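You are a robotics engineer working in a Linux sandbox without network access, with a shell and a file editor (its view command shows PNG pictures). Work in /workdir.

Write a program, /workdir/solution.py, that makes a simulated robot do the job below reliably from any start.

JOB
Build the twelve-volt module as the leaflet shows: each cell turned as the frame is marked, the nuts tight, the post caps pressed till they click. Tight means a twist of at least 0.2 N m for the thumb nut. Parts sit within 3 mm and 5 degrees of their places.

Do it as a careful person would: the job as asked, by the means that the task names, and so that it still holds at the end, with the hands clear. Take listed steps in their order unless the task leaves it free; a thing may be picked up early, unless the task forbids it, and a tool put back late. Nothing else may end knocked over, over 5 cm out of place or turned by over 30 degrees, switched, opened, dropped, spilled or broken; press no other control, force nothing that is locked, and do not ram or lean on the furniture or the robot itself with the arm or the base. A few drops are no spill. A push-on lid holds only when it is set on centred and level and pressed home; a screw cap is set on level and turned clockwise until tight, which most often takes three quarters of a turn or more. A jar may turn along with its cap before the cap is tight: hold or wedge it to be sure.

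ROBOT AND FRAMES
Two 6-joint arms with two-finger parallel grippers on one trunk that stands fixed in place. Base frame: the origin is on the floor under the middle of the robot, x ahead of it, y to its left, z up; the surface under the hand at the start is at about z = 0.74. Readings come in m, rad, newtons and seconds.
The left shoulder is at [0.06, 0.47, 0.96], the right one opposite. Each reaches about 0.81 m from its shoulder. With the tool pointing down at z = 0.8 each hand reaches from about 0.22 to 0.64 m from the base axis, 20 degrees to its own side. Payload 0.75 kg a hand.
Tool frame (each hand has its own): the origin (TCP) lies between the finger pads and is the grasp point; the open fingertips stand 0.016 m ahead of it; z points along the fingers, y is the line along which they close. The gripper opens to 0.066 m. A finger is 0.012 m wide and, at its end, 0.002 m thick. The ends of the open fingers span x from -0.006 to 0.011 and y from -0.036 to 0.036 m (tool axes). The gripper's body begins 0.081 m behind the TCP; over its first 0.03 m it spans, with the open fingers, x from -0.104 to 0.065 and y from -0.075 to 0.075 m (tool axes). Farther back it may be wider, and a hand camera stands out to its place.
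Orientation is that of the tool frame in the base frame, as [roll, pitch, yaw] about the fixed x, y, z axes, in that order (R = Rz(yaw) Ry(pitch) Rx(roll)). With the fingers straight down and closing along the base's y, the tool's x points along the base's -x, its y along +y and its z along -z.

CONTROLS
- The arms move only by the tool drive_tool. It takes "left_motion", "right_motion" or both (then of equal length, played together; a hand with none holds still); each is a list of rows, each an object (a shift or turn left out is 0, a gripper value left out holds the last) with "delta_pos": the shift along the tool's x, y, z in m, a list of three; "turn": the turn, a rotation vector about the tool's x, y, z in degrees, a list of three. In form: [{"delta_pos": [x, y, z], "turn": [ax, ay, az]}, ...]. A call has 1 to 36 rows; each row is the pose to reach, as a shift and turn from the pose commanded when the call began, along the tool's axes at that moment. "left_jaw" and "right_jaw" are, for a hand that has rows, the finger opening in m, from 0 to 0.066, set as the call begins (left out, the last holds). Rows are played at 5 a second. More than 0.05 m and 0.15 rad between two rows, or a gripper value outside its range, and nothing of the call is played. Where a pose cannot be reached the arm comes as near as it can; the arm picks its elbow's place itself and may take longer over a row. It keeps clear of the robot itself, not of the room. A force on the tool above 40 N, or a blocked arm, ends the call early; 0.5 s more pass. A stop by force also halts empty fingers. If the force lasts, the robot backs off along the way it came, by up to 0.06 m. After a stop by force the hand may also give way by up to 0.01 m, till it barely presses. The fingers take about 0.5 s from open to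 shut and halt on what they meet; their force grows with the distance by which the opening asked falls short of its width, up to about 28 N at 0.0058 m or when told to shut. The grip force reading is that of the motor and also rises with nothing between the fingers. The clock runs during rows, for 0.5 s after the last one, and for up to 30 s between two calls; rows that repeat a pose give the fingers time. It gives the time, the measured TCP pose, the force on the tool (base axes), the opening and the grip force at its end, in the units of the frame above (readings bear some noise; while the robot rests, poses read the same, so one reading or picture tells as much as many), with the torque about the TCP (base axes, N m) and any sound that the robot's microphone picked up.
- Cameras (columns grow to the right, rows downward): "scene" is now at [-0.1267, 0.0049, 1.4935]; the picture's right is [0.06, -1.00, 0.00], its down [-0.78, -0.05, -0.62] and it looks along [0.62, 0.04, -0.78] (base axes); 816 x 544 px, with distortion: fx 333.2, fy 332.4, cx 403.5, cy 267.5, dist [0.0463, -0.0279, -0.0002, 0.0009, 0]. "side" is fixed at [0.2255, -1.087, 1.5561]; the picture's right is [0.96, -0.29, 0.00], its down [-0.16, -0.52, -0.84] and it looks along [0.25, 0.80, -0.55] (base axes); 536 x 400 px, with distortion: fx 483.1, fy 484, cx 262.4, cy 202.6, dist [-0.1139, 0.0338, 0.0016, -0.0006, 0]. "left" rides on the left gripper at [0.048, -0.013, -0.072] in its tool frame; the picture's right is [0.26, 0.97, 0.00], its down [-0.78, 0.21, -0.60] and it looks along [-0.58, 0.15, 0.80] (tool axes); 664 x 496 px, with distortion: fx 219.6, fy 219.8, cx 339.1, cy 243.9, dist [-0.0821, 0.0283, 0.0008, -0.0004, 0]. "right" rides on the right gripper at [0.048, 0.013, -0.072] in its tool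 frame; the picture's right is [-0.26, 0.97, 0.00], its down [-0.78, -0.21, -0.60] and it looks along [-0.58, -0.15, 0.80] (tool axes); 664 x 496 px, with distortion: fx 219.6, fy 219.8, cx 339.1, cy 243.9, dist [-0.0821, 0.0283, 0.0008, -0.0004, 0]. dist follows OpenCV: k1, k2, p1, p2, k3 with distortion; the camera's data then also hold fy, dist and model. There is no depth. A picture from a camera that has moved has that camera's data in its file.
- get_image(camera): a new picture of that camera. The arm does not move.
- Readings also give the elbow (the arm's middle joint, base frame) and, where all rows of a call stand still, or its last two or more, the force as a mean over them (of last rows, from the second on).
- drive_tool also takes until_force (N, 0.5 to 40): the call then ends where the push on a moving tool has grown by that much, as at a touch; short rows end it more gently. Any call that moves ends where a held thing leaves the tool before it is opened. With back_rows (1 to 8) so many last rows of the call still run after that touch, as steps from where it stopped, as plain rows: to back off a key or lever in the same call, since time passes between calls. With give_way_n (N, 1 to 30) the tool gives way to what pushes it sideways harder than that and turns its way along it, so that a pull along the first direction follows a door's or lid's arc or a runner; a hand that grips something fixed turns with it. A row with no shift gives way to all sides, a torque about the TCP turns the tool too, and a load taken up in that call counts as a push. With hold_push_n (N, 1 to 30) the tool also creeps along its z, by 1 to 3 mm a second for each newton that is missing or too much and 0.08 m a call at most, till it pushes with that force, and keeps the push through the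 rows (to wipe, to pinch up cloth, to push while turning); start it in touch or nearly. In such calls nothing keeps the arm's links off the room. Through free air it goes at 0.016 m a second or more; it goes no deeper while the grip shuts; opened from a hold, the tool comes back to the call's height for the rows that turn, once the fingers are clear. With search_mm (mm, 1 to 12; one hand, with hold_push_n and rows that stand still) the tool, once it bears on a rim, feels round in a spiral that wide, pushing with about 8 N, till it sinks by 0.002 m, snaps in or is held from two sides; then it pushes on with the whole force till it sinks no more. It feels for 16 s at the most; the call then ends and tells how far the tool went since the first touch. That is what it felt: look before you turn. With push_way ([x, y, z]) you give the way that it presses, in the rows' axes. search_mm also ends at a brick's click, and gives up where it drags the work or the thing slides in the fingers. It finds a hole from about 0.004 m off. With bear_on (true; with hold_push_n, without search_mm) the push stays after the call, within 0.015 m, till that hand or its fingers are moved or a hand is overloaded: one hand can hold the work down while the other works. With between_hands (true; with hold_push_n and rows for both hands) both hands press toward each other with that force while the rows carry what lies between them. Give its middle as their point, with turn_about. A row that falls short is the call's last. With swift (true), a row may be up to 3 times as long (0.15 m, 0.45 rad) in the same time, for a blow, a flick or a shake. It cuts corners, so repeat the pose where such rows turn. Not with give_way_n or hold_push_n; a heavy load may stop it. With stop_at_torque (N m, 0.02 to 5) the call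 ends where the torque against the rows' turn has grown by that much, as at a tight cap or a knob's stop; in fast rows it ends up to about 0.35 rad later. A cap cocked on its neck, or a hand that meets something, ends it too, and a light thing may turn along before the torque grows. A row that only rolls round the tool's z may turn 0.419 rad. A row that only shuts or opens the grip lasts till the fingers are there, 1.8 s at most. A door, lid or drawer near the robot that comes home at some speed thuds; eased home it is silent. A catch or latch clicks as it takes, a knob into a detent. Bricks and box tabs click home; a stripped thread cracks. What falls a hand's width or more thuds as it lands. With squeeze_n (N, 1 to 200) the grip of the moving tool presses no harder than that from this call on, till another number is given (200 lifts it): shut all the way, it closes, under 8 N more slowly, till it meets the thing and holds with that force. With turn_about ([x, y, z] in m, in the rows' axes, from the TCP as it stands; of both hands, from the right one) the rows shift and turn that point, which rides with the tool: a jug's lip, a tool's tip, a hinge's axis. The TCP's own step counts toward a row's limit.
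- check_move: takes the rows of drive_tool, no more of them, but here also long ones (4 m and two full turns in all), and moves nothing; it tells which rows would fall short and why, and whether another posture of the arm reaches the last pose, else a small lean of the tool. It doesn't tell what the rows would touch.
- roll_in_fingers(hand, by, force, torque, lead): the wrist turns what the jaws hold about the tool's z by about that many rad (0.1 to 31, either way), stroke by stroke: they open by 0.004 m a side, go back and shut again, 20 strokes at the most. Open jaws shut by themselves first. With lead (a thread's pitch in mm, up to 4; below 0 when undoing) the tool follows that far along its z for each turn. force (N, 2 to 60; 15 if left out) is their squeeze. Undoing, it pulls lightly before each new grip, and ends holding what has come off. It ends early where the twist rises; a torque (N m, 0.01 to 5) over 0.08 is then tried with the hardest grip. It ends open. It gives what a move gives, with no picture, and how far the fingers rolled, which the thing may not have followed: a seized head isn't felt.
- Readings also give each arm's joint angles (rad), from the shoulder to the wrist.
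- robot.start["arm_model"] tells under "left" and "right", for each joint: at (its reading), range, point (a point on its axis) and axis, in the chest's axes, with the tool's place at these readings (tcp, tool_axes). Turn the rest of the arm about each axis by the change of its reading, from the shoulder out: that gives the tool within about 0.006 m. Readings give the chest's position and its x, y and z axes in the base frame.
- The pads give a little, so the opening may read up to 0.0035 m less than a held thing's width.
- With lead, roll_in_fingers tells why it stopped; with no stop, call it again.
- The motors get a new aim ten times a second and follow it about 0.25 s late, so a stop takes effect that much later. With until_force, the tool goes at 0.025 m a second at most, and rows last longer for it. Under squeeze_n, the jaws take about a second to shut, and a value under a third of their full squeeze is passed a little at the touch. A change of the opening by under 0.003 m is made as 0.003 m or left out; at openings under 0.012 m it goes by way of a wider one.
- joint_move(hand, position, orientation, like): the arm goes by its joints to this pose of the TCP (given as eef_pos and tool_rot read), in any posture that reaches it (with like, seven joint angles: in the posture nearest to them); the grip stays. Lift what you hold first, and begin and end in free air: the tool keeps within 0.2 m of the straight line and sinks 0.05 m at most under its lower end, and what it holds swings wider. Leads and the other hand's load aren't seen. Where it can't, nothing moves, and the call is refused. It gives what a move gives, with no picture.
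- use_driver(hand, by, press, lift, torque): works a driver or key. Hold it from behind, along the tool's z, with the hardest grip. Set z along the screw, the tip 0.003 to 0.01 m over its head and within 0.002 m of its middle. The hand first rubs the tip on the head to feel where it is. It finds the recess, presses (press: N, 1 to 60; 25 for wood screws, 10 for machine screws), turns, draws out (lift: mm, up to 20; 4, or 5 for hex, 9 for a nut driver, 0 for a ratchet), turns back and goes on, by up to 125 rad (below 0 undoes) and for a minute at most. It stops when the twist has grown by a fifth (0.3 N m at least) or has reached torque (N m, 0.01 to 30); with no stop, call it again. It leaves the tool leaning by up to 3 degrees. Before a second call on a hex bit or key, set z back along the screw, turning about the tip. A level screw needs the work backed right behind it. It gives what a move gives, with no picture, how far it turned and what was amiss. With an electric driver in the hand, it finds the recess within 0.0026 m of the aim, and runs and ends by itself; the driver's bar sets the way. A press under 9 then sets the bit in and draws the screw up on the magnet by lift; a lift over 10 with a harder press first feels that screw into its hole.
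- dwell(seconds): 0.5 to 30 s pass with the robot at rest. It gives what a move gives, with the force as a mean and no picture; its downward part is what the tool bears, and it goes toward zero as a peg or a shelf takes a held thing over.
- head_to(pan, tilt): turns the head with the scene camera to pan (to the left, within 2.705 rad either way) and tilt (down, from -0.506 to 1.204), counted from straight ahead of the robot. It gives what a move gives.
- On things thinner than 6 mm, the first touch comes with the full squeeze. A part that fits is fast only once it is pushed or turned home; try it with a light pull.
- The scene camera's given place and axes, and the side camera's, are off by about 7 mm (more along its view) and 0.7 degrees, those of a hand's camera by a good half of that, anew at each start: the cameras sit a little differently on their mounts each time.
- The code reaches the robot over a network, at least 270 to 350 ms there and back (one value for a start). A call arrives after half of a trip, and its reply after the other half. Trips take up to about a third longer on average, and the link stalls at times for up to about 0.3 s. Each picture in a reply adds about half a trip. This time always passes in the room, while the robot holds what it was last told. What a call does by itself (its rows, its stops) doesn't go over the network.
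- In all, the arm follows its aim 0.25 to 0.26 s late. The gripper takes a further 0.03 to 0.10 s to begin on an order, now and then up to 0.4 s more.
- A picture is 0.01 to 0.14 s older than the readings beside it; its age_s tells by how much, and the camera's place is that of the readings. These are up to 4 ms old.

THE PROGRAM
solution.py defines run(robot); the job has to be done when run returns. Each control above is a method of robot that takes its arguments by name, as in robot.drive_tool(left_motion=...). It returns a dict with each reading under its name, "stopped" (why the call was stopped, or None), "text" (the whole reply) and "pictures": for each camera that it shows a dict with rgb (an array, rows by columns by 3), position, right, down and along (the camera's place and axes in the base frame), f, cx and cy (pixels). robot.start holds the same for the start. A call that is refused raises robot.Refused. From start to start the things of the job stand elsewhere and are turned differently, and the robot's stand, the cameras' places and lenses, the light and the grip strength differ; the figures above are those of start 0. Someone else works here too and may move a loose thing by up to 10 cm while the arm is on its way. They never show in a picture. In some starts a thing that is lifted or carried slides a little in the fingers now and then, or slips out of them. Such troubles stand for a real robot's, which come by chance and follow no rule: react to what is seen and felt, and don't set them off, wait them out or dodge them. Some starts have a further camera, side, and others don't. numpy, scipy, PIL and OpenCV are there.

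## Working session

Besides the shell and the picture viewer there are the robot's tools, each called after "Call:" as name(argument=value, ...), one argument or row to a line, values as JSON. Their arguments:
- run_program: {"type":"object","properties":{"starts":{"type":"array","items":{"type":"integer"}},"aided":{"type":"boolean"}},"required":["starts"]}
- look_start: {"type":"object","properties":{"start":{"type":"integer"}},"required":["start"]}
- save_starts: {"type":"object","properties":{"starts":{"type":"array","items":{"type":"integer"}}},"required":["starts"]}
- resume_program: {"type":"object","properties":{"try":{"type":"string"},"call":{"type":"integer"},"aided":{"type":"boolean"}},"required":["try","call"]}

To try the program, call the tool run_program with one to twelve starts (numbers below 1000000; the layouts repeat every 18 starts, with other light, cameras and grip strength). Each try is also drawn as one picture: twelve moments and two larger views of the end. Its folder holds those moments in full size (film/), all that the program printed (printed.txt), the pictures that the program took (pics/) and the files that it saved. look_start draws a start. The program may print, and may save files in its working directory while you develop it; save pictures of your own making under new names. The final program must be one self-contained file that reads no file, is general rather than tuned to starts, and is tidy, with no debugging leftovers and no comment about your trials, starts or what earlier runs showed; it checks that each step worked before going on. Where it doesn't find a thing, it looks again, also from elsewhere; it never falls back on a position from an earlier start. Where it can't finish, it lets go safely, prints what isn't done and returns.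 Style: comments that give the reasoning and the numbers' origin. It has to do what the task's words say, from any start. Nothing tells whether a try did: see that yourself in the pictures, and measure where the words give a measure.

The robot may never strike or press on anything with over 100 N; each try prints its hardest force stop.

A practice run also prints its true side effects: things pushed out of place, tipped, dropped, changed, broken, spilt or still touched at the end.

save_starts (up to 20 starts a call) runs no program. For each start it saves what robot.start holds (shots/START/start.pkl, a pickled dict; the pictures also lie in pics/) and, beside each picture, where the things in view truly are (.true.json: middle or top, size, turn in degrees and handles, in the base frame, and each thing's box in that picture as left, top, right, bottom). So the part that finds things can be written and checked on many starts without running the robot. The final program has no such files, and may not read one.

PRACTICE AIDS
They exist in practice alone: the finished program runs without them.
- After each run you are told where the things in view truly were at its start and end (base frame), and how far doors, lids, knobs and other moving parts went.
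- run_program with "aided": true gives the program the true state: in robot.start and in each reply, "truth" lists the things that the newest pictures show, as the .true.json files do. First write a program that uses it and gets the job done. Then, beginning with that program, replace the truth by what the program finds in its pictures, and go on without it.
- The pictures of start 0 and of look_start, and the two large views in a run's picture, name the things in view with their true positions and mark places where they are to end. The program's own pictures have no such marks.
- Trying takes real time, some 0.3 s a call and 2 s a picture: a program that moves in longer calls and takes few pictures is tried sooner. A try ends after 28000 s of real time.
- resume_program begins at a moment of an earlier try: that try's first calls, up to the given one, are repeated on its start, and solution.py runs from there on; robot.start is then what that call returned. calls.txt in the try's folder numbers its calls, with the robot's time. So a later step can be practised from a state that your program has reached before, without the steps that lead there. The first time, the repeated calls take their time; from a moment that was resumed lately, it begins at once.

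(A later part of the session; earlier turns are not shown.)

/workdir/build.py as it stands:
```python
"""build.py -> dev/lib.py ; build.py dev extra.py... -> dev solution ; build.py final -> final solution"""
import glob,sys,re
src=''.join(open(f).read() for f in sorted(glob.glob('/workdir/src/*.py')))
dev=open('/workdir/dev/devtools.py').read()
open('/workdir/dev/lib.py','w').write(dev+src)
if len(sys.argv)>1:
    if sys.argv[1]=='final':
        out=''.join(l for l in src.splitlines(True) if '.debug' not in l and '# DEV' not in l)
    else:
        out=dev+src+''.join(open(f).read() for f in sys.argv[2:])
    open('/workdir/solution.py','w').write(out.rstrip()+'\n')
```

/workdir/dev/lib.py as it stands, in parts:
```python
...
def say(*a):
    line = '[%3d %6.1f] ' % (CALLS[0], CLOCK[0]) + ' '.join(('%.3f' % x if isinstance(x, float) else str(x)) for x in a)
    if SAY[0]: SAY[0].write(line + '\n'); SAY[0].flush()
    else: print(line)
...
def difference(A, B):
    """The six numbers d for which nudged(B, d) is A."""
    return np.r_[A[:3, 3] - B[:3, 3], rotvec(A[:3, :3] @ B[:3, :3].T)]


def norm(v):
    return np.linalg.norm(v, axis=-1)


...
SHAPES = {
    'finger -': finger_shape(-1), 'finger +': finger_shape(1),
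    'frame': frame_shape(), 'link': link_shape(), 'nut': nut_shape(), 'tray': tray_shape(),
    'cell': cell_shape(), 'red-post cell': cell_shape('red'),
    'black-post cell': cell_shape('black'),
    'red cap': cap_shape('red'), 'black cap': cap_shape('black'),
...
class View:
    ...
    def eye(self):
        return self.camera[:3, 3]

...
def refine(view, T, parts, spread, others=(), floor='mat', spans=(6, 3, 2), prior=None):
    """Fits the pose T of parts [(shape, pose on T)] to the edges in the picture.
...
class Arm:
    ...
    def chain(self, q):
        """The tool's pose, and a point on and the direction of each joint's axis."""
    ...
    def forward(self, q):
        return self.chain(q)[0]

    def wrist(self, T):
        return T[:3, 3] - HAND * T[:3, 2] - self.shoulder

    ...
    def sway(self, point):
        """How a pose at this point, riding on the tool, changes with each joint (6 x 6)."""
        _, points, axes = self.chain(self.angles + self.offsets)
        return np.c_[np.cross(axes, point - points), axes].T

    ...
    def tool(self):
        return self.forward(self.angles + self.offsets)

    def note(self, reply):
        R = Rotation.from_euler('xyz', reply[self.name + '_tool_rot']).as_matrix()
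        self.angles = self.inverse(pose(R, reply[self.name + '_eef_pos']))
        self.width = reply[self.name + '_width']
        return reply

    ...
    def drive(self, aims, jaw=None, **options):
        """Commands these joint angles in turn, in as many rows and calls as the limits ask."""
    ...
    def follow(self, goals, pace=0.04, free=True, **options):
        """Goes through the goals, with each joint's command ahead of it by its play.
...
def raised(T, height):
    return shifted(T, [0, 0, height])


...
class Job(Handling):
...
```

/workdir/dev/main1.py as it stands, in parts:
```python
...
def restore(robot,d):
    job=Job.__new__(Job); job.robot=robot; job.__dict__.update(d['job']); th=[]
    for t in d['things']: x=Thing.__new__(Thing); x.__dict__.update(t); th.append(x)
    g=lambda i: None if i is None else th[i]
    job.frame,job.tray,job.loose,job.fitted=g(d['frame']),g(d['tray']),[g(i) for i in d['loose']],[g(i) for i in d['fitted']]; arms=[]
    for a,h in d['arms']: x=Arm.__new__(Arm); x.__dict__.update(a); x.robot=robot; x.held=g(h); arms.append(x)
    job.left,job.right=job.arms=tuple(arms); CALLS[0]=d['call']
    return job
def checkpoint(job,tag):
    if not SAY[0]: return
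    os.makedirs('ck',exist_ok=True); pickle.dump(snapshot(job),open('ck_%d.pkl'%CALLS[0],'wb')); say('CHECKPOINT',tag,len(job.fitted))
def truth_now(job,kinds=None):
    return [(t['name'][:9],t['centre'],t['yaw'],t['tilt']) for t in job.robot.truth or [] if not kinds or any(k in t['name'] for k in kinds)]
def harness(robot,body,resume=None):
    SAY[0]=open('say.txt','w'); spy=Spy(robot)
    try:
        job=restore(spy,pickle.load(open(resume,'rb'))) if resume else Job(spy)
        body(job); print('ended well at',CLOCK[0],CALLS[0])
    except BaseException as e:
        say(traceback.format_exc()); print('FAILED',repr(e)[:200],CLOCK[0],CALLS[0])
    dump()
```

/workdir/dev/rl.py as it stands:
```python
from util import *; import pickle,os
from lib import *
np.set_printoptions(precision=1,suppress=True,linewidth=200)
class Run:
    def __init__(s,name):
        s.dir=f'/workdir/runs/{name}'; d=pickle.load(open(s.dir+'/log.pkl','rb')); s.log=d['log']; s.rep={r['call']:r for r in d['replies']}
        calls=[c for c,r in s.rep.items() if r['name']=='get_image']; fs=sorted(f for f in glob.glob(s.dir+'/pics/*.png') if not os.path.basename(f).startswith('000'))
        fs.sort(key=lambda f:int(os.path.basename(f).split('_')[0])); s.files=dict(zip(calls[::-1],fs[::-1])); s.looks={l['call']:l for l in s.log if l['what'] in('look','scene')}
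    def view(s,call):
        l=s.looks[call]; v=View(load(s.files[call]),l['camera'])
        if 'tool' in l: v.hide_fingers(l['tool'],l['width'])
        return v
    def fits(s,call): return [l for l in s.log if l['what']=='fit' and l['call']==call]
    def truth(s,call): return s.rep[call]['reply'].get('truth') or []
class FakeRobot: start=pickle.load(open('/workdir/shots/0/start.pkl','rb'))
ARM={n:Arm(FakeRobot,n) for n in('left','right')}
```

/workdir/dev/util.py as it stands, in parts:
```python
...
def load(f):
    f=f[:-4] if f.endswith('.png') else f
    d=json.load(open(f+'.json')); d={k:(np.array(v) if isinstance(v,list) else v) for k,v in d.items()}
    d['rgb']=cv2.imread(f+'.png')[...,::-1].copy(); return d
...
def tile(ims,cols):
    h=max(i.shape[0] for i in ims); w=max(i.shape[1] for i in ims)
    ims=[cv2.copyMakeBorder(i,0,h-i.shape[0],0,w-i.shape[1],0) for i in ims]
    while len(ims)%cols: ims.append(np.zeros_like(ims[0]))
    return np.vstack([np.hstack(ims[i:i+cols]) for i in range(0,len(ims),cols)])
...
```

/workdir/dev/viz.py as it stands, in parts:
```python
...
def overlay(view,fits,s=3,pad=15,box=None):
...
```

View /workdir/start0/pics/000_scene.png

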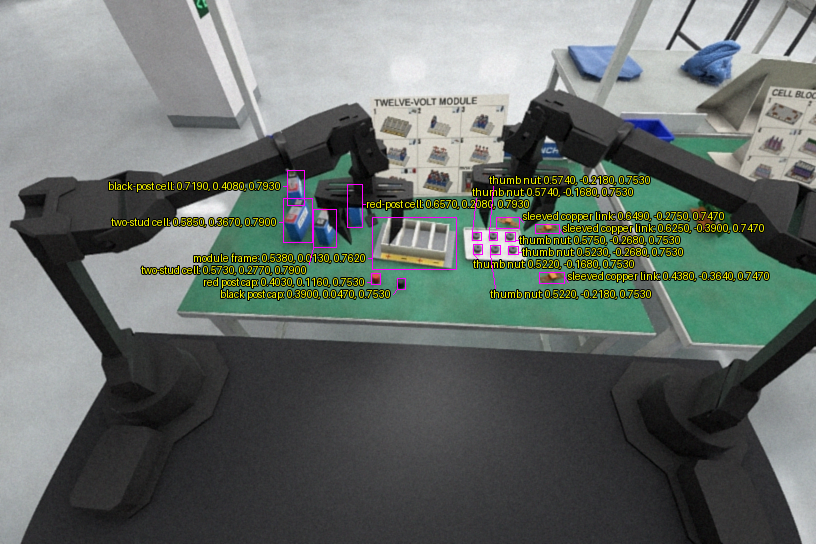

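```bash
cd /workdir/dev; cat > an3.py <<'E'
from rl import *
import sys
for name,calls in (('009_start5',(70,71,97,98)),('009_start0',None),('009_start1',None)):
    r=Run(name); last=max(r.rep); calls=calls or (last-1,last)
    for c in calls:
        e=r.rep[c]; rep=e['reply']; A=ARM['left']; A.note(rep)
        print(name,c,e['name'],rep['time'],'pos',np.array(rep['left_eef_pos'])*1e3,'F',rep['left_force'],'M',rep['left_moment'],'q',A.angles*1e3,'R %.3f'%norm(A.wrist(A.tool)),rep['stopped'])
        if e['name']=='drive_tool' and len(e['kw']['left_motion'])>2:
            print('    rows',[np.round(np.array(x['delta_pos'])*1e3).tolist() for x in e['kw']['left_motion']][:12])
r=Run('009_start5'); print(r.rep[98]['reply']['text'][:1500])
E
python3 an3.py
```

```text
009_start5 70 drive_tool 119.8 pos [540.8 314.6 821.6] F [-6.0, 1.9, 3.4] M [-0.21, -0.4, 0.0] q [-312.4  691.3 1334.4   -0.5 1122.4 -482.8] R 0.510 None
009_start5 71 drive_tool 122.2 pos [479.7 238.8 889.3] F [14.1, -7.6, -6.6] M [0.0, 0.06, 0.0] q [-505.1  533.5 1374.     3.9 1273.1 -370.4] R 0.504 None
    rows [[-9.0, -5.0, -29.0], [-7.0, -4.0, -59.0], [-5.0, -3.0, -89.0], [-2.0, -2.0, -82.0], [22.0, -25.0, -86.0], [47.0, -47.0, -91.0], [67.0, -63.0, -94.0], [73.0, -68.0, -95.0]]
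009_start5 97 drive_tool 154.8 pos [587.6 390.2 822. ] F [12.6, -2.6, 9.0] M [0.01, 0.38, -0.06] q [-151.3  788.  1149.6    3.4 1209.5 -550.1] R 0.538 None
009_start5 98 drive_tool 156.9 pos [582.9 391.1 879.9] F [3.6, -0.9, -1.2] M [-0.01, 0.17, -0.03] q [-151.2  777.2  972.5    3.7 1488.1 -551.1] R 0.561 stopped in row 6 (left hand): the arm was blocked; the commanded pose is now the measured one
    rows [[-8.0, -5.0, -29.0], [-6.0, -4.0, -66.0], [-4.0, -2.0, -104.0], [-2.0, -1.0, -141.0], [-0.0, 1.0, -179.0], [2.0, -1.0, -173.0], [33.0, -23.0, -172.0], [63.0, -46.0, -171.0], [94.0, -69.0, -170.0], [125.0, -92.0, -170.0], [156.0, -115.0, -170.0], [185.0, -141.0, -154.0]]
009_start0 73 drive_tool 125.3 pos [655.  202.6 823.4] F [-19.9, 10.5, 1.5] M [-0.1, -0.36, -0.04] q [-514.2 1041.8  723.   352.3 1050.  -803.6] R 0.585 None
009_start0 74 drive_tool 127.1 pos [643.4 208.  822.4] F [-17.2, 10.4, -2.8] M [-0.26, -0.01, -0.12] q [-507.2 1006.4  782.3  316.7 1063.  -736.4] R 0.580 stopped in row 5 (left hand): the force on the tool passed its limit at 40 N (the readings are from after the stop); the commanded pose is now the measured one
    rows [[-19.0, -3.0, -28.0], [-32.0, -1.0, -55.0], [-27.0, 0.0, -49.0], [-13.0, 2.0, -56.0], [3.0, 3.0, -61.0], [18.0, 5.0, -67.0], [33.0, 7.0, -73.0], [48.0, 9.0, -79.0], [64.0, 11.0, -85.0], [78.0, 13.0, -64.0], [81.0, 13.0, -59.0], [81.0, 13.0, -58.0]]
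009_start1 73 drive_tool 133.7 pos [566.9 216.9 821.4] F [-7.1, 3.9, 3.2] M [-0.19, -0.09, 0.05] q [ -471.6   934.5   869.3    24.7  1347.8 -1056.9] R 0.572 None
009_start1 74 drive_tool 135.7 pos [552.3 223.2 846.1] F [-16.8, 8.4, -6.5] M [0.0, -0.15, -0.02] q [ -476.6   919.    818.8    32.9  1502.9 -1021.8] R 0.577 stopped in row 6 (left hand): the force on the tool passed its limit at 48 N (the readings are from after the stop); the commanded pose is now the measured one
    rows [[-5.0, -6.0, -31.0], [-4.0, -4.0, -69.0], [-4.0, -1.0, -106.0], [-2.0, -0.0, -100.0], [18.0, 18.0, -99.0], [38.0, 36.0, -96.0], [58.0, 53.0, -94.0], [78.0, 71.0, -92.0], [94.0, 85.0, -91.0], [99.0, 89.0, -90.0]]
time: 156.9
left_eef_pos: [0.5829, 0.3911, 0.8799]
left_tool_rot: [3.088, -0.08, -2.74]
left_force: [3.6, -0.9, -1.2]
left_moment: [-0.01, 0.17, -0.03]
left_width: 0.0338
left_gripper_force: 22.6
left_joint angles: [0.152, 0.778, 0.0, 0.97, -0.003, 1.491, 0.55]
left_elbow: [0.31, 0.4319, 1.1321]
right_eef_pos: [0.3103, -0.3433, 0.9448]
right_tool_rot: [3.102, -0.033, -2.798]
right_force: [0.6, -0.6, -0.4]
right_moment: [0.01, 0.0, -0.03]
right_width: 0.0657
right_gripper_force: 0.0
right_joint angles: [0.438, -0.157, 0.0, 2.143, 0.045, 1.185, 0.077]
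right_elbow: [0.071, -0.465, 1.266]
left joints allow a turn about the tool's z of: [3.491, -2.443]
chest position: [0.0, 0.0, 0.96]
chest axes: [[1.0, 0.0, -0.0001], [0.0, 1.0, -0.0001], [0.0001, 0.0001, 1.0]]
head pan, tilt: [0.0, 0.867]
stops so far: 1
stopped in row 6 (left hand): the arm was blocked; the commanded pose is now the measured one
```

```bash
cd /workdir; ls runs/009_start5/film runs/009_start0/film; python3 - <<'E'
import pickle
st=pickle.load(open('/workdir/shots/0/start.pkl','rb'))
print(st['arm_model']['left'])
E
```

```text
runs/009_start0/film:
00_0s.png
01_7s.png
02_21s.png
03_29s.png
04_42s.png
05_57s.png
06_68s.png
07_81s.png
08_94s.png
09_101s.png
10_116s.png
11_127s.png

runs/009_start5/film:
00_0s.png
01_7s.png
02_22s.png
03_43s.png
04_59s.png
05_70s.png
06_83s.png
07_96s.png
08_108s.png
09_129s.png
10_143s.png
11_157s.png
{'at': [1.05488, 0.28693, 0.0, 1.18717, 0.0014, 1.68093, 1.05331], 'range': [[-3.05433, 3.05433], [-1.81514, 1.22173], [0.0, 0.0], [0.03491, 3.10669], [-3.05433, 3.05433], [-1.8326, 2.19911], [-3.05433, 3.05433]], 'point': [[0.06, 0.47, -0.048], [0.06, 0.47, 0.0], [0.06, 0.47, 0.0], [0.1301, 0.3465, 0.2709], [0.2283, 0.1733, 0.2902], [0.2774, 0.0867, 0.2999], [0.2766, 0.0879, 0.1951]], 'axis': [[0.0, 0.0, -1.0], [0.8698, 0.4933, 0.0], [0.0, 0.0, 0.0], [0.8698, 0.4933, 0.0], [-0.491, 0.8658, -0.0966], [0.8699, 0.4932, -0.0013], [0.0077, -0.011, 0.9999]], 'slides': [False, False, False, False, False, False, False], 'tcp': [0.2759, 0.0889, 0.1001], 'tool_axes': [[-1.0, 0.0009, 0.007], [0.001, 0.9999, 0.011], [-0.007, 0.011, -0.9999]]}
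```

```bash
cd /workdir; cat > dev/mk.py <<'E'
"""mk.py RUN CKCALL body.py [aimcall]: dev solution that resumes from a checkpoint (embedded)."""
import sys,pickle,base64,subprocess,zlib
run,ck,body=sys.argv[1:4]
d=pickle.load(open(f'/workdir/runs/{run}/ck_{ck}.pkl','rb'))
if len(sys.argv)>4:
    c=int(sys.argv[4]); L=pickle.load(open(f'/workdir/runs/{run}/log.pkl','rb'))['log']
    for k,n in enumerate(('left','right')):
        f=[l for l in L if l['what']=='follow' and l['arm']==n and l['call']<=c]
        if f: d['arms'][k][0]['aim']=f[-1]['aim']
    d['call']=c
open('/tmp/ck.py','w').write('\nRESUME=%r\n'%base64.b64encode(zlib.compress(pickle.dumps(d))).decode())
subprocess.run(['python3','/workdir/build.py','dev','/workdir/dev/main1.py','/tmp/ck.py',body])
E
python3 - <<'E'
s=open('/workdir/dev/main1.py').read()
s=s.replace("def harness(robot,body,resume=None):","RESUME=None\ndef harness(robot,body):\n    import base64,zlib")
s=s.replace("job=restore(spy,pickle.load(open(resume,'rb'))) if resume else Job(spy)","job=restore(spy,pickle.loads(zlib.decompress(base64.b64decode(RESUME)))) if RESUME else Job(spy)\n        if RESUME and 'left_eef_pos' in robot.start:\n            for a in job.arms: a.note(robot.start)")
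s=s.replace("os.makedirs('ck',exist_ok=True); ","")
open('/workdir/dev/main1.py','w').write(s)
E
cat > dev/exp3.py <<'E'
def body(job):
    A=job.left; T0=A.tool
    def show(tag,r): say(tag,'pos',(A.tool[:3,3]-T0[:3,3])*1e3,'cmd',(A.forward(A.aim+A.offsets)[:3,3]-T0[:3,3])*1e3,'play',(A.angles-A.aim)*1e3,'R %.3f'%norm(A.wrist(A.tool)),r['left_force'],r['left_moment'])
    for h,pace in ((.02,.008),(.05,.008),(.09,.008),(.13,.008),(.16,.008),(.03,.01),(.14,.015),(.03,.015),(.14,.022),(.03,.02)):
        r=A.follow([raised(T0,h)],pace=pace,free=False); show('%.2f %.3f'%(h,pace),r)
        if r['stopped']: A.aim=A.angles
        else: r=A.drive([A.aim]*4); show('   rest',r)
def run(robot): harness(robot,body)
E
python3 dev/mk.py 009_start5 87 dev/exp3.py 97
```

```text
(no output)
```

Call:
resume_program(
  try="009_start5",
  call=97,
  aided=true,
)

```text
start 5: the program ran to its end; ended at 197 s after 20 calls; force stops 0; side effects: wj prism is still touched; wj prism does not stay where it was left; picture: runs/010_start5/film.png
truly, at the start (base frame, m): module frame middle [0.554, 0.14, 0.762], turned -105.0 degrees; red-post cell middle [0.54, 0.314, 0.793], turned -85.0 degrees; two-stud cell middle [0.587, 0.389, 0.79], turned 108.0 degrees; two-stud cell middle [0.646, 0.472, 0.79], turned -88.0 degrees; black-post cell middle [0.485, 0.485, 0.793], turned -93.0 degrees; sleeved copper link middle [0.627, -0.154, 0.747], turned -72.0 degrees; sleeved copper link middle [0.636, -0.255, 0.747], turned -93.0 degrees; sleeved copper link middle [0.396, -0.178, 0.747], turned -52.0 degrees; thumb nut middle [0.495, -0.048, 0.753], turned -87.0 degrees; thumb nut middle [0.497, -0.098, 0.753], turned -87.0 degrees; thumb nut middle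 [0.5, -0.148, 0.753], turned -87.0 degrees; thumb nut middle [0.547, -0.046, 0.753], turned -87.0 degrees; thumb nut middle [0.549, -0.096, 0.753], turned -87.0 degrees; thumb nut middle [0.552, -0.146, 0.753], turned -87.0 degrees; red post cap middle [0.425, 0.022, 0.753], turned -78.0 degrees; black post cap middle [0.395, 0.158, 0.753], turned -64.0 degrees
truly, at the end (base frame, m): module frame middle [0.458, 0.171, 0.762], turned -103.0 degrees; red-post cell middle [0.481, 0.236, 0.802], turned -103.0 degrees; two-stud cell middle [0.585, 0.392, 0.81], turned 108.0 degrees; two-stud cell middle [0.646, 0.472, 0.79], turned -88.0 degrees; black-post cell middle [0.485, 0.485, 0.793], turned -93.0 degrees; sleeved copper link middle [0.627, -0.154, 0.747], turned -72.0 degrees; sleeved copper link middle [0.636, -0.255, 0.747], turned -93.0 degrees; sleeved copper link middle [0.396, -0.178, 0.747], turned -52.0 degrees; thumb nut middle [0.495, -0.048, 0.753], turned -87.0 degrees; thumb nut middle [0.497, -0.098, 0.753], turned -87.0 degrees; thumb nut middle [0.5, -0.148, 0.753], turned -87.0 degrees; thumb nut middle [0.547, -0.046, 0.753], turned -87.0 degrees; thumb nut middle [0.549, -0.096, 0.753], turned -87.0 degrees; thumb nut middle [0.552, -0.146, 0.753], turned -87.0 degrees; red post cap middle [0.364, 0.399, 0.753], turned -36.0 degrees; black post cap middle [0.322, 0.357, 0.753], turned -49.0 degrees
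ended well at 196.7 117
```

```bash
cd /workdir; cat runs/010_start5/say.txt
```

```text
[ 98  156.6] 0.02 0.008 pos [-1.9  -0.01 14.69] cmd [10.07 -0.57 56.47] play [-2.41 67.02 19.21  0.5  -2.2   0.  ] R 0.541 [-1.9, -0.3, -10.9] [-0.11, -0.23, 0.0]
[ 99  158.3]    rest pos [-1.3  -0.01 16.  ] cmd [10.07 -0.57 56.47] play [-1.99 65.47 17.52 -0.19 -1.71  0.62] R 0.541 [0.4, 0.3, -11.6] [-0.09, -0.17, 0.05]
[100  160.4] 0.05 0.008 pos [-1.    0.99 44.71] cmd [ 7.97 -0.25 86.52] play [ 0.6  70.5  12.74 -2.04  2.82  1.91] R 0.547 [-1.4, 1.0, -12.1] [0.04, -0.32, 0.03]
[101  162.1]    rest pos [-0.79  1.29 46.01] cmd [ 7.97 -0.25 86.52] play [ 0.95 67.24 14.25 -1.3   1.5   2.05] R 0.547 [5.1, -1.5, -10.6] [0.0, -0.11, 0.06]
[102  164.6] 0.09 0.008 pos [-0.89 -0.52 84.63] cmd [  4.74  -2.2  126.53] play [ 1.66 66.31 20.67 -0.35 -5.7  -1.65] R 0.556 [-0.1, -0.9, -11.1] [0.03, -0.23, -0.02]
[103  166.2]    rest pos [-0.49 -0.62 85.84] cmd [  4.74  -2.2  126.53] play [ 1.83 64.91 19.13 -1.01 -5.51 -1.4 ] R 0.556 [2.9, -1.0, -11.1] [0.04, -0.19, -0.03]
[104  168.5] 0.13 0.008 pos [ -0.51   0.58 124.44] cmd [  2.24   1.41 166.47] play [-2.16 65.32 23.05 -0.29 -7.11 -0.17] R 0.568 [-0.3, -0.2, -11.9] [0.01, -0.29, 0.03]
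[105  170.2]    rest pos [ -0.21   0.58 127.85] cmd [  2.24   1.41 166.47] play [-1.82 63.69 14.62 -0.96  0.22  0.17] R 0.569 [-2.7, 1.0, -11.8] [-0.09, -0.27, 0.01]
[106  172.2] 0.16 0.008 pos [ -0.23  -0.21 156.74] cmd [  1.6   -1.73 171.11] play [ 2.66 16.31 18.75 -1.   -3.65  2.49] R 0.579 [-22.2, 3.8, -12.0] [-0.07, -0.23, -0.01]
[107  173.9]    rest pos [ -0.13  -0.92 156.74] cmd [  1.6   -1.73 171.11] play [ 0.75 18.7  14.49  0.71 -0.73  2.75] R 0.579 [-18.2, 3.7, -10.1] [-0.09, -0.23, -0.01]
[108  177.7] 0.03 0.010 pos [-0.3   1.09 26.61] cmd [ 2.46  0.78 35.06] play [-0.9  18.42 -4.97  2.1  11.08 -4.24] R 0.543 [3.2, -1.8, -1.3] [0.13, 0.25, -0.01]
[109  179.4]    rest pos [-0.7   1.19 25.71] cmd [ 2.46  0.78 35.06] play [-0.82 17.92 -0.89  2.08  7.5  -6.15] R 0.543 [3.2, -0.4, -1.5] [0.04, 0.26, 0.01]
[110  182.2] 0.14 0.015 pos [ -0.51  -0.02 135.04] cmd [  0.93  -2.23 176.44] play [ 4.1  67.64 16.94 -1.07 -0.93 -0.85] R 0.572 [-2.6, -0.5, -11.7] [0.03, -0.29, -0.02]
[111  183.9]    rest pos [ -0.41  -0.22 136.34] cmd [  0.93  -2.23 176.44] play [ 3.37 66.61 14.43 -0.04  0.9  -1.57] R 0.572 [6.2, 0.3, -8.6] [0.01, -0.15, 0.03]
[112  186.8] 0.03 0.015 pos [-1.19 -1.32 26.11] cmd [ 2.13 -1.45 35.06] play [ 0.07 14.54  4.   -2.1   2.91  1.21] R 0.542 [3.8, -0.5, -0.8] [-0.01, 0.28, 0.02]
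[113  188.5]    rest pos [-1.59 -1.32 25.31] cmd [ 2.13 -1.45 35.06] play [ 0.02 15.73  4.59 -2.3   3.35  1.24] R 0.542 [2.2, 0.1, -1.8] [-0.01, 0.26, 0.01]
[114  190.9] 0.14 0.022 pos [ -0.62   0.68 134.54] cmd [  1.54   1.89 176.44] play [-3.18 68.58 16.95  0.95  0.06 -4.01] R 0.572 [-1.7, -0.8, -12.0] [-0.12, -0.26, 0.02]
[115  192.6]    rest pos [ -0.52   0.58 135.54] cmd [  1.54   1.89 176.44] play [-3.09 66.36 17.56  0.29 -1.07 -3.96] R 0.572 [0.2, 0.3, -11.1] [-0.1, -0.24, 0.01]
[116  195.1] 0.03 0.020 pos [-0.3   0.99 26.4 ] cmd [ 2.46  0.78 35.06] play [-1.35 20.89 -8.86  2.82 15.25 -2.86] R 0.544 [3.7, -0.3, -1.6] [0.08, 0.27, 0.0]
[117  196.7]    rest pos [-0.8   1.19 25.  ] cmd [ 2.46  0.78 35.06] play [-0.73 21.89 -5.83  1.74 12.92 -1.92] R 0.543 [2.5, -0.3, -2.0] [0.08, 0.22, 0.0]
```

```bash
cd /workdir/dev; cat > play1.py <<'E'
from rl import *
import sys
np.set_printoptions(precision=1,suppress=True,linewidth=200)
def data(names):
    D=[]
    for n in names:
        L=pickle.load(open(f'/workdir/runs/{n}/log.pkl','rb'))['log']
        for l in L:
            if l['what']!='follow' or l['adrift'] or not (l['free'] or n.startswith('010')): continue
            A=ARM[l['arm']]; T,P,ax=A.chain(l['q']); u=np.array([np.cos(l['q'][0]),np.sin(l['q'][0]),0])
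            re,rw,rt=[(p-A.shoulder)@u for p in (P[2],P[3],T[:3,3])]
            D.append(dict(run=n,arm=l['arm'],call=l['call'],play=(l['q']-l['aim'])*1e3,way=l['way'],re=re,rw=rw,rt=rt,load=float(n.startswith('010') or 'cell' in (l['held'] or '')),R=norm(A.wrist(T)),miss=difference(T,A.forward(l['want'])),q=l['q']))
    return D
if __name__=='__main__':
    D=data(['009_start0','009_start1','009_start5','010_start5'])
    for d in D: print(d['run'][-2:],d['arm'][0],'%3d'%d['call'],''.join('-0+'[int(w)+1] for w in d['way']),d['play'],'r %.2f %.2f %.2f R %.3f'%(d['re'],d['rw'],d['rt'],d['R']),int(d['load']),d['miss'][:3]*1e3)
E
python3 play1.py | tail -105
```

```text
t0 l  11 -+-+-+ [ 2.5  7.3 10.6 -3.8  8.4 -3. ] r 0.20 0.48 0.55 R 0.499 0 [-0.4  0.  -1.2]
t0 l  13 ++--++ [-3.   5.7 18.1  4.7 -5.7 -6.4] r 0.24 0.54 0.57 R 0.554 0 [-0.9  0.8 -2.1]
t0 l  15 -+-++- [ 3.4  5.8 17.3 -6.2 -4.1  6.7] r 0.25 0.53 0.56 R 0.543 0 [-0.4  0.8 -1. ]
t0 l  17 +-+-++ [-6.2 27.  -6.2  0.   2.6 -3.8] r 0.02 0.29 0.29 R 0.344 0 [-0.2 -1.8  1.9]
t0 r  24 ++---- [-2.3  1.8 16.9  2.7  4.7 -0.7] r 0.19 0.48 0.54 R 0.495 0 [-0.9 -0.7 -0.2]
t0 r  26 -+-++- [ 5.5 11.1  9.4 -7.  -0.9 12.1] r 0.26 0.56 0.59 R 0.571 0 [-0.5  0.8 -3.2]
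t0 r  28 ++--++ [ -2.7   2.8  25.2   5.8 -11.3  -3.3] r 0.26 0.55 0.57 R 0.560 0 [-1.1 -0.7 -1.8]
t0 r  30 --+++- [ 9.5 27.1 -4.4 -3.4 -1.7 10.1] r 0.02 0.29 0.29 R 0.343 0 [-0.5  1.9  1.3]
t0 l  31 -+-+++ [ 0.9  6.2 12.3 -0.5 -3.5 -3.2] r 0.22 0.49 0.49 R 0.498 0 [ 1.  -1.5  0.8]
t0 l  33 +++0-- [-3.8  6.1 -2.3 -1.2  5.8  3.3] r 0.24 0.49 0.50 R 0.496 0 [ 0.1  0.5 -0.3]
t0 l  35 0++--+ [-3.2  8.4 -6.2  2.3  8.8 -6.5] r 0.25 0.50 0.50 R 0.495 0 [ 0.1 -0.3 -0.3]
t0 l  37 +++0-+ [-5.8 -2.7 -3.2  0.5  8.2 -8.9] r 0.12 0.28 0.29 R 0.285 0 [ 0.7 -0.9  2.6]
t0 l  41 ----++ [  5.7  21.7  13.4 -11.4  -4.3  14.8] r 0.07 0.23 0.27 R 0.237 0 [ 0.8 -0.4  0.7]
t0 l  42 -+--++ [-1.  -1.5 26.3  2.1 -8.4 -8.8] r 0.25 0.53 0.54 R 0.540 0 [-2.4  0.9 -1.5]
t0 l  44 ++---+ [-3.9  4.4 15.8  7.   0.8 -4.1] r 0.26 0.54 0.54 R 0.542 0 [ 3.  -0.4 -0.9]
t0 l  46 -++--0 [ 2.   5.6  3.7  4.8 -1.   1.2] r 0.27 0.54 0.54 R 0.539 0 [-0.8  2.1 -3.7]
t0 l  47 0---+- [ 1.1 52.6 -0.8  2.8  8.6  1.4] r 0.27 0.54 0.54 R 0.542 0 [ 1.4 -2.4  3.6]
t0 l  48 0-++-+ [ 1.2 48.1 -4.2 -5.5  3.1 -0.9] r 0.27 0.54 0.54 R 0.540 0 [ 0.5 -1.7  2.8]
t0 l  49 0+++-- [ 1.4  6.2  0.7 -2.1  0.8  5.5] r 0.27 0.54 0.54 R 0.539 0 [-0.4  1.1 -1.9]
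t0 l  51 +++--+ [-1.6  0.5  1.1  0.9  4.6 -0.4] r 0.14 0.31 0.31 R 0.309 0 [-0.5  0.8  1.1]
t0 l  55 0--++- [ 1.7 28.6 14.8 -8.2 -3.4 12.8] r 0.13 0.31 0.31 R 0.316 0 [-1.8  0.4 -1.3]
t0 l  56 -+-++- [  3.3   4.3  24.5  -3.4 -10.   -0.3] r 0.28 0.57 0.65 R 0.575 0 [-0.3  1.8 -5. ]
t0 l  58 ++--++ [-2.1 -1.2 31.4  4.1 -7.3 -3.1] r 0.29 0.58 0.65 R 0.582 0 [-0.8  2.2 -1.5]
t0 l  60 ++-+-- [-3.1 12.7  3.1 -3.9 11.6  0.8] r 0.30 0.59 0.66 R 0.588 0 [ 1.3 -1.3 -0.2]
t0 l  66 --+-++ [ 3.9 36.8  7.   1.2 -1.9 -3.4] r 0.14 0.35 0.42 R 0.359 0 [-1.3  3.5 -2.6]
t0 l  68 ++--++ [-2.7  3.2 24.9  1.3 -8.2  1.4] r 0.27 0.57 0.63 R 0.580 0 [-1.   0.4 -1.1]
t0 l  70 0+-+-- [ 0.4  5.8 18.3 -4.4  3.1  5.4] r 0.28 0.58 0.64 R 0.583 0 [1.7 1.2 0.3]
t0 l  72 ++-+-- [-3.9  5.5 23.3  2.9 -1.2 -4. ] r 0.29 0.58 0.65 R 0.584 0 [ 0.4  0.  -0.8]
t1 l  11 -+-+-+ [ 4.8  5.3 13.2 -5.7  7.4  2.1] r 0.20 0.49 0.55 R 0.507 0 [-0.   1.1 -1. ]
t1 l  13 ++--++ [-1.1 12.5  3.1  5.4  9.5 -2.5] r 0.26 0.56 0.59 R 0.573 0 [ 0.1  1.5 -1.7]
t1 l  15 -+-++- [ 2.3  9.4 11.5 -3.6 -1.7  3.2] r 0.26 0.55 0.57 R 0.560 0 [-0.6 -0.5 -1.4]
t1 l  17 +-+-++ [-10.7  25.7  -1.7   6.8  -6.3 -16.4] r 0.02 0.29 0.29 R 0.342 0 [ 0.8 -2.8  1. ]
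t1 r  24 ++---- [-1.5  1.4 18.6 -2.4  4.3  7.9] r 0.20 0.48 0.55 R 0.502 0 [-0.9 -1.2 -0.5]
t1 r  26 -+-++- [  6.   -0.3  26.3  -7.8 -11.6  10.3] r 0.26 0.56 0.59 R 0.577 0 [-1.2  0.4 -1.6]
t1 r  28 ++--++ [-3.2  6.8 10.5  6.5 -2.  -8.9] r 0.26 0.55 0.58 R 0.563 0 [ 0.1  0.8 -0.5]
t1 r  30 --+++- [12.2 23.1  5.4 -4.3 -8.  11.6] r 0.02 0.29 0.29 R 0.340 0 [-2.1  1.8 -0.2]
t1 l  31 -+--++ [-1.3 -0.4 28.6 -1.8 -6.5 -6.1] r 0.26 0.55 0.55 R 0.556 0 [-5.1  0.  -0.2]
t1 l  33 ++-+-- [-2.9  7.2 12.1 -7.   9.   6.1] r 0.27 0.56 0.56 R 0.560 0 [1.7 0.2 0.4]
t1 l  35 -+++-- [ 1.2  6.7  0.3 -2.5 -3.8  0.5] r 0.28 0.56 0.56 R 0.557 0 [ 1.7 -0.8 -0.8]
t1 l  37 +++--+ [ 1.9  3.3 -2.  -2.2 -0.4  2.5] r 0.12 0.28 0.28 R 0.285 0 [2.1 0.6 1.1]
t1 l  41 0---++ [ 2.6 29.8 15.  -5.9 -7.4  9. ] r 0.11 0.28 0.28 R 0.281 0 [ 0.1 -0.2 -1.1]
t1 l  42 -+-+++ [-2.2  4.4 23.4  3.8 -7.9 -9.3] r 0.26 0.55 0.58 R 0.557 0 [-1.4  1.3 -2.3]
t1 l  44 ++---+ [-3.3  3.3 22.5  3.7 -1.5 -4.1] r 0.28 0.56 0.59 R 0.561 0 [-0.1  0.2 -0.1]
t1 l  46 0+---0 [-2.7  5.1 15.6  7.2  5.  -4.7] r 0.28 0.56 0.60 R 0.563 0 [0.7 0.  0.8]
t1 l  48 ++++-- [-0.5  4.  -7.3 -5.2  5.1  7.8] r 0.13 0.30 0.31 R 0.302 0 [ 2.  -0.5  1.1]
t1 l  52 ----++ [ 2.7 29.  10.3 -3.5 -6.   2.9] r 0.12 0.30 0.31 R 0.302 0 [ 3.  -0.8  1.6]
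t1 l  53 -+-+++ [  6.4   2.5  26.1  -4.2 -11.3  -5.9] r 0.28 0.57 0.65 R 0.566 0 [ 0.9  3.6 -3.2]
t1 l  55 ++-+-- [-2.9  6.  16.7 -7.1 10.   1.9] r 0.29 0.58 0.66 R 0.575 0 [-1.   0.1 -1. ]
t1 l  57 ++---+ [-3.6 13.   8.5  1.3  9.5 -5.1] r 0.30 0.58 0.67 R 0.585 0 [-0.1 -0.8 -1.8]
t1 l  63 --+-++ [ 5.6 38.3 -3.6  0.2 -8.4  3. ] r 0.16 0.35 0.44 R 0.354 0 [ 0.5  0.9 -0.1]
t1 l  65 ++--+- [ -3.7  -3.1  34.6   6.2 -15.5  -0.9] r 0.27 0.57 0.56 R 0.581 0 [-1.8  1.7  0.5]
t1 l  67 -++--- [ 1.8 10.  -8.6  4.2 10.1  1. ] r 0.27 0.57 0.57 R 0.578 0 [-0.6 -1.3 -2.7]
t1 l  69 ++++-- [-1.8 13.4 -8.7 -4.3 10.3 -0.1] r 0.28 0.57 0.57 R 0.573 0 [-0.   1.2 -3.2]
t1 l  70 --+0-+ [ 4.9 59.5 -5.2 -2.4  6.9  0.8] r 0.28 0.57 0.57 R 0.572 0 [-0.   1.7 -3.5]
t1 l  71 ----+- [ 0.9 54.1  7.4  2.7  1.   0.5] r 0.28 0.57 0.57 R 0.574 0 [ 0.9 -2.7  6.4]
t1 l  72 ++++-0 [-0.3  5.4  3.1 -6.5  0.1  3.6] r 0.28 0.57 0.57 R 0.572 0 [ 0.2  1.  -0.2]
t5 l  11 -+-+-+ [ 1.4  3.8 13.5 -0.4  8.6 -8.4] r 0.14 0.40 0.47 R 0.426 0 [-1.   0.3 -0.4]
t5 l  13 ++--++ [ -4.8   2.8  17.2   7.7  -5.5 -11.1] r 0.21 0.49 0.52 R 0.512 0 [-0.9  0.1 -0.8]
t5 l  15 -++++- [ 4.8  2.7 -1.2 -7.4 -8.  10.5] r 0.17 0.44 0.47 R 0.447 0 [ 0.7 -0.3  0.4]
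t5 l  17 +-+-++ [-2.8 28.2 -1.9  1.2 -5.7 -0.4] r 0.02 0.29 0.29 R 0.342 0 [ 0.  -0.6  0.2]
t5 r  24 ++--+- [-4.6  4.1 21.9  8.9 -2.6 -2.4] r 0.28 0.58 0.66 R 0.598 0 [-0.9 -1.5 -3.6]
t5 r  26 -+-++- [  4.7   8.4  13.5 -10.1   0.5   9.8] r 0.29 0.59 0.67 R 0.598 0 [-0.3 -0.2 -2. ]
t5 r  28 ++--++ [-2.3  7.2 14.   8.2 -1.  -6. ] r 0.29 0.59 0.67 R 0.598 0 [-1.   0.7 -0.2]
t5 r  30 --+++- [ 3.9 24.6  0.3  1.1 -7.8  0.7] r 0.02 0.29 0.28 R 0.342 0 [0.5 1.9 0.6]
t5 l  31 -+-+++ [ 3.3  1.3 18.7  0.6 -6.3 -2.2] r 0.20 0.46 0.46 R 0.461 0 [-0.1  1.3 -0.1]
t5 l  33 -++--- [3.1 1.5 1.  4.7 2.2 4.7] r 0.21 0.46 0.46 R 0.459 0 [ 0.1 -0.  -0.3]
t5 l  35 +++--+ [-3.1  3.1  1.   6.1  1.9 -7.9] r 0.23 0.46 0.46 R 0.458 0 [ 0.1  0.4 -0.8]
t5 l  37 ++++-+ [-1.1  1.6 -6.3 -4.2  8.2  1.9] r 0.12 0.28 0.28 R 0.286 0 [ 2.1 -0.5  1.3]
t5 l  41 0--++- [-1.7 32.   8.3  1.   1.5 -1.2] r 0.11 0.29 0.29 R 0.290 0 [ 1.3 -0.8  0.2]
t5 l  42 -+-+++ [-0.3  9.9  8.8  2.2 -0.1 -9.8] r 0.28 0.58 0.58 R 0.582 0 [-1.4 -0.5 -3.4]
t5 l  44 -+++-- [ 3.  11.9 -3.9 -2.9 11.4  5.4] r 0.29 0.58 0.58 R 0.579 0 [-1.   1.6 -3.1]
t5 l  46 0+++-- [ 1.7 11.5 -6.3 -0.6  8.5  5.5] r 0.29 0.58 0.58 R 0.579 0 [-0.  -0.4 -0.7]
t5 l  48 +++--+ [ -4.3  -0.7  -3.1   4.3   9.  -10. ] r 0.13 0.31 0.31 R 0.310 0 [ 0.8 -1.   3.1]
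t5 l  52 0---++ [-0.8 30.  11.2 -4.5 -2.   3.4] r 0.09 0.26 0.30 R 0.261 0 [-0.5 -0.9 -0.4]
t5 l  53 -+--+- [  3.    1.5  26.6   4.4 -12.    6.5] r 0.27 0.56 0.59 R 0.566 0 [-0.7  1.9 -2.8]
t5 l  55 -+-+-- [ 2.4  5.9 20.6 -2.1  1.3  5.2] r 0.28 0.57 0.60 R 0.571 0 [ 0.2 -0.7 -2. ]
t5 l  57 0+-+-- [ 2.7  7.  15.3 -7.   6.7  8.9] r 0.29 0.57 0.60 R 0.572 0 [-0.4 -1.4 -0.2]
t5 l  63 ----++ [ 4.1 44.4 11.8 -0.1  0.4  1.6] r 0.19 0.46 0.49 R 0.469 0 [ 0.9 -0.1  3.2]
t5 l  65 ++--++ [ -2.5  -1.7  27.6   2.5 -15.1  -3.7] r 0.21 0.50 0.50 R 0.519 0 [-0.6  0.9 -0. ]
t5 l  67 -++--- [ 0.1  1.6  2.7  6.   0.2 -2.1] r 0.23 0.51 0.50 R 0.515 0 [-1.1 -0.5 -1.6]
t5 l  69 +++--+ [-3.2  3.  -0.5  3.9  0.9 -5.3] r 0.24 0.51 0.51 R 0.510 0 [ 0.1 -0.3 -0.7]
t5 l  71 --++++ [ 4.5 62.2  1.3 -3.3 -1.9  0.2] r 0.20 0.49 0.48 R 0.504 1 [-1.9  2.8 -7.7]
t5 l  73 -++--- [ 2.9 13.4 -1.7 -2.5  9.2  4.9] r 0.21 0.49 0.48 R 0.497 1 [-2.2 -0.3 -4.7]
t5 l  75 0-++-- [ 2.2 63.6 -2.4 -1.3  8.9  4.6] r 0.21 0.48 0.48 R 0.496 1 [-0.5  1.  -3.8]
t5 l  77 +---++ [-2.9 60.5 18.5  3.8  0.2 -3.3] r 0.21 0.48 0.48 R 0.498 1 [-0.1  0.8  0.1]
t5 l  79 0-+--0 [-2.3 60.5  0.2  4.   7.5 -2.7] r 0.21 0.48 0.48 R 0.496 1 [-0.1  1.2 -0.8]
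t5 l  81 0+--+0 [-2.2 11.6 23.4  1.7 -7.5 -0.8] r 0.21 0.48 0.48 R 0.497 1 [-0.4  0.3 -2.8]
t5 l  86 0--0+0 [-0.5 44.  17.5 -1.5 -6.9  1.4] r 0.20 0.48 0.49 R 0.496 0 [ 2.8 -1.3  9. ]
t5 l  88 ++--+- [-4.5  7.7  9.4  1.3  1.2  3.8] r 0.24 0.53 0.53 R 0.550 0 [ 1.2 -1.2  4.1]
t5 l  90 0++--- [-4.2  5.1 -1.4  3.6  5.2  4.9] r 0.25 0.54 0.54 R 0.546 0 [1.2 0.9 2.2]
t5 l  92 -++0-- [ 1.3  9.7 -9.7  3.1 12.5 -0.7] r 0.26 0.54 0.54 R 0.540 0 [ 0.8 -1.3  0.9]
t5 l  93 +-++-+ [-2.1 48.6 -3.7  0.2  3.8 -2.9] r 0.25 0.53 0.54 R 0.539 0 [1.9 1.1 4. ]
t5 l  94 -+--+0 [ 0.7  6.1 13.9  3.4 -2.6 -3.2] r 0.25 0.54 0.54 R 0.539 0 [ 0.4 -0.7  1.3]
t5 l  95 ++0000 [-1.9  6.1 12.3 -0.6 -2.   0.6] r 0.25 0.54 0.54 R 0.539 0 [ 0.7 -0.2  1.2]
t5 l  96 0+++0- [-1.1  6.5 -1.4  0.7 -0.6 -1. ] r 0.25 0.53 0.53 R 0.539 0 [-1.1  1.5 -0.8]
t5 l  98 0--0+0 [-2.4 67.  19.2  0.5 -2.2  0. ] r 0.25 0.54 0.53 R 0.541 1 [-1.9 -0.  -5.3]
t5 l 100 0--0+0 [ 0.6 70.5 12.7 -2.   2.8  1.9] r 0.25 0.54 0.53 R 0.547 1 [-1.   1.  -5.3]
t5 l 102 ---0+0 [ 1.7 66.3 20.7 -0.3 -5.7 -1.6] r 0.24 0.54 0.53 R 0.556 1 [-0.9 -0.5 -5.3]
t5 l 104 +--0++ [-2.2 65.3 23.1 -0.3 -7.1 -0.2] r 0.24 0.54 0.53 R 0.568 1 [-0.5  0.6 -5.5]
t5 l 106 -+-0+- [ 2.7 16.3 18.8 -1.  -3.7  2.5] r 0.24 0.54 0.53 R 0.579 1 [-0.2 -0.2 -3.2]
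t5 l 108 +++--+ [-0.9 18.4 -5.   2.1 11.1 -4.2] r 0.25 0.54 0.53 R 0.543 1 [-0.3  1.1 -3.4]
t5 l 110 ---0++ [ 4.1 67.6 16.9 -1.1 -0.9 -0.9] r 0.24 0.54 0.53 R 0.572 1 [-0.5 -0.  -4.9]
t5 l 112 0+++-- [ 0.1 14.5  4.  -2.1  2.9  1.2] r 0.25 0.53 0.53 R 0.542 1 [-1.2 -1.3 -3.9]
t5 l 114 +--0++ [-3.2 68.6 17.   0.9  0.1 -4. ] r 0.24 0.54 0.53 R 0.572 1 [-0.6  0.7 -5.4]
t5 l 116 0++--+ [-1.3 20.9 -8.9  2.8 15.2 -2.9] r 0.25 0.54 0.53 R 0.543 1 [-0.3  1.  -3.6]
```

```bash
cd /workdir/dev; cat > play2.py <<'E'
from play1 import *
D=data(sys.argv[1:] or ['009_start0','009_start1','009_start5','010_start5'])
def feats(d):
    F={}
    w=d['way']
    def put(name,j,v): F.setdefault(name,np.zeros(6))[j]+=v
    for j in range(6):
        if w[j]==0: put('free%d'%j,j,np.nan)
    put('w0',0,-w[0]); put('w3',3,-w[3]); put('w5',5,-w[5]); put('w4',4,-w[4]); put('m4',4,1); put('l4',4,d['load']*(d['rt']-d['rw'])); put('g4',4,(d['rt']-d['rw']))
    s='+' if w[1]>0 else '-'; g=(d['rw']+d['rt'])/2
    put('s'+s,1,1); put('sg'+s,1,g); put('sl'+s,1,d['load']*d['rt'])
    s='+' if w[2]>0 else '-'; g=(d['rw']+d['rt'])/2-d['re']
    put('eg'+s,2,g); put('el'+s,2,d['load']*(d['rt']-d['re']))
    return F
names=sorted({k for d in D for k in feats(d) if not k.startswith('free')})
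X=[];Y=[];M=[]
for d in D:
    A=ARM[d['arm']]; A.angles=d['q']; A.offsets=np.zeros(6); J=A.sway(A.tool[:3,3]); W=np.diag([1,1,1,.3,.3,.3])@J
    fr=d['way']==0
    if fr.any():
        B=W[:,fr]; W=W-B@np.linalg.pinv(B)@W
    F=feats(d); X.append(np.stack([W@F.get(n,np.zeros(6)) for n in names],1)); Y.append(W@d['play']); M.append(d)
Xa=np.concatenate(X); Ya=np.concatenate(Y); wt=np.ones(len(Ya))
for _ in range(5):
    p=np.linalg.lstsq(Xa*wt[:,None],Ya*wt,rcond=None)[0]; res=Ya-Xa@p; wt=1/np.sqrt(1+(res/2)**2)
print({n:round(float(v),1) for n,v in zip(names,p)}); res=res.reshape(-1,6); print(len(res),'rms',res.std(0),'median',np.median(abs(res),0))
for d,r in zip(M,res):
    if norm(r[:3])>3: print(d['run'],d['call'],''.join('-0+'[int(w)+1] for w in d['way']),d['play'],r,'R %.3f'%d['R'])
E
python3 play2.py
```

```text
{'eg+': -6.6, 'eg-': 51.3, 'el+': 8.5, 'el-': 11.7, 'g4': -2.6, 'l4': -450.6, 'm4': 0.7, 's+': -8.0, 's-': 8.3, 'sg+': 25.8, 'sg-': 73.7, 'sl+': 19.5, 'sl-': 37.0, 'w0': 2.4, 'w3': 2.6, 'w4': 4.0, 'w5': 3.2}
105 rms [0.8 0.8 0.9 0.7 0.9 0.7] median [0.3 0.4 0.5 0.4 0.6 0.5]
009_start0 66 --+-++ [ 3.9 36.8  7.   1.2 -1.9 -3.4] [-1.6  3.5 -2.6  2.3  1.8  1. ] R 0.359
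009_start1 31 -+--++ [-1.3 -0.4 28.6 -1.8 -6.5 -6.1] [-3.8 -0.  -0.4  0.1  1.8  0.1] R 0.556
009_start1 70 --+0-+ [ 4.9 59.5 -5.2 -2.4  6.9  0.8] [-0.4  1.3 -4.4  0.6  2.5 -0.3] R 0.572
```

```bash
cd /workdir/dev; cat > v1.py <<'E'
from rl import *; from viz import *
import sys
ims=[]
for a in sys.argv[1:]:
    n,c=a.split(':'); r=Run(n); c=int(c); v=r.view(c); fs=[]
    for f in r.fits(c):
        if f.get('held') or len(r.fits(c))==1 and f['kind']!='frame':
            g=refine(v,f['T'],[(SHAPES[f['kind']],np.eye(4))],[1e-6]*6,spans=(2,)); fs.append(g); print(a,f['kind'],f['support'],g.support,g.count)
    ims.append(overlay(v,fs,s=500,pad=40))
cv2.imwrite('/tmp/v.png',tile(ims,3))
E
python3 v1.py 009_start5:49 009_start5:38 009_start0:52 009_start0:38 009_start1:49 009_start1:38
```

```text
009_start5:49 red cap 0.76 0.7647058823529411 51
009_start5:38 black cap 1.0 1.0 26
009_start0:52 black cap 1.0 1.0 24
009_start0:38 red cap 0.7777777777777778 0.7777777777777778 45
009_start1:49 black cap 1.0 1.0 27
009_start1:38 red cap 0.85 0.85 40
```

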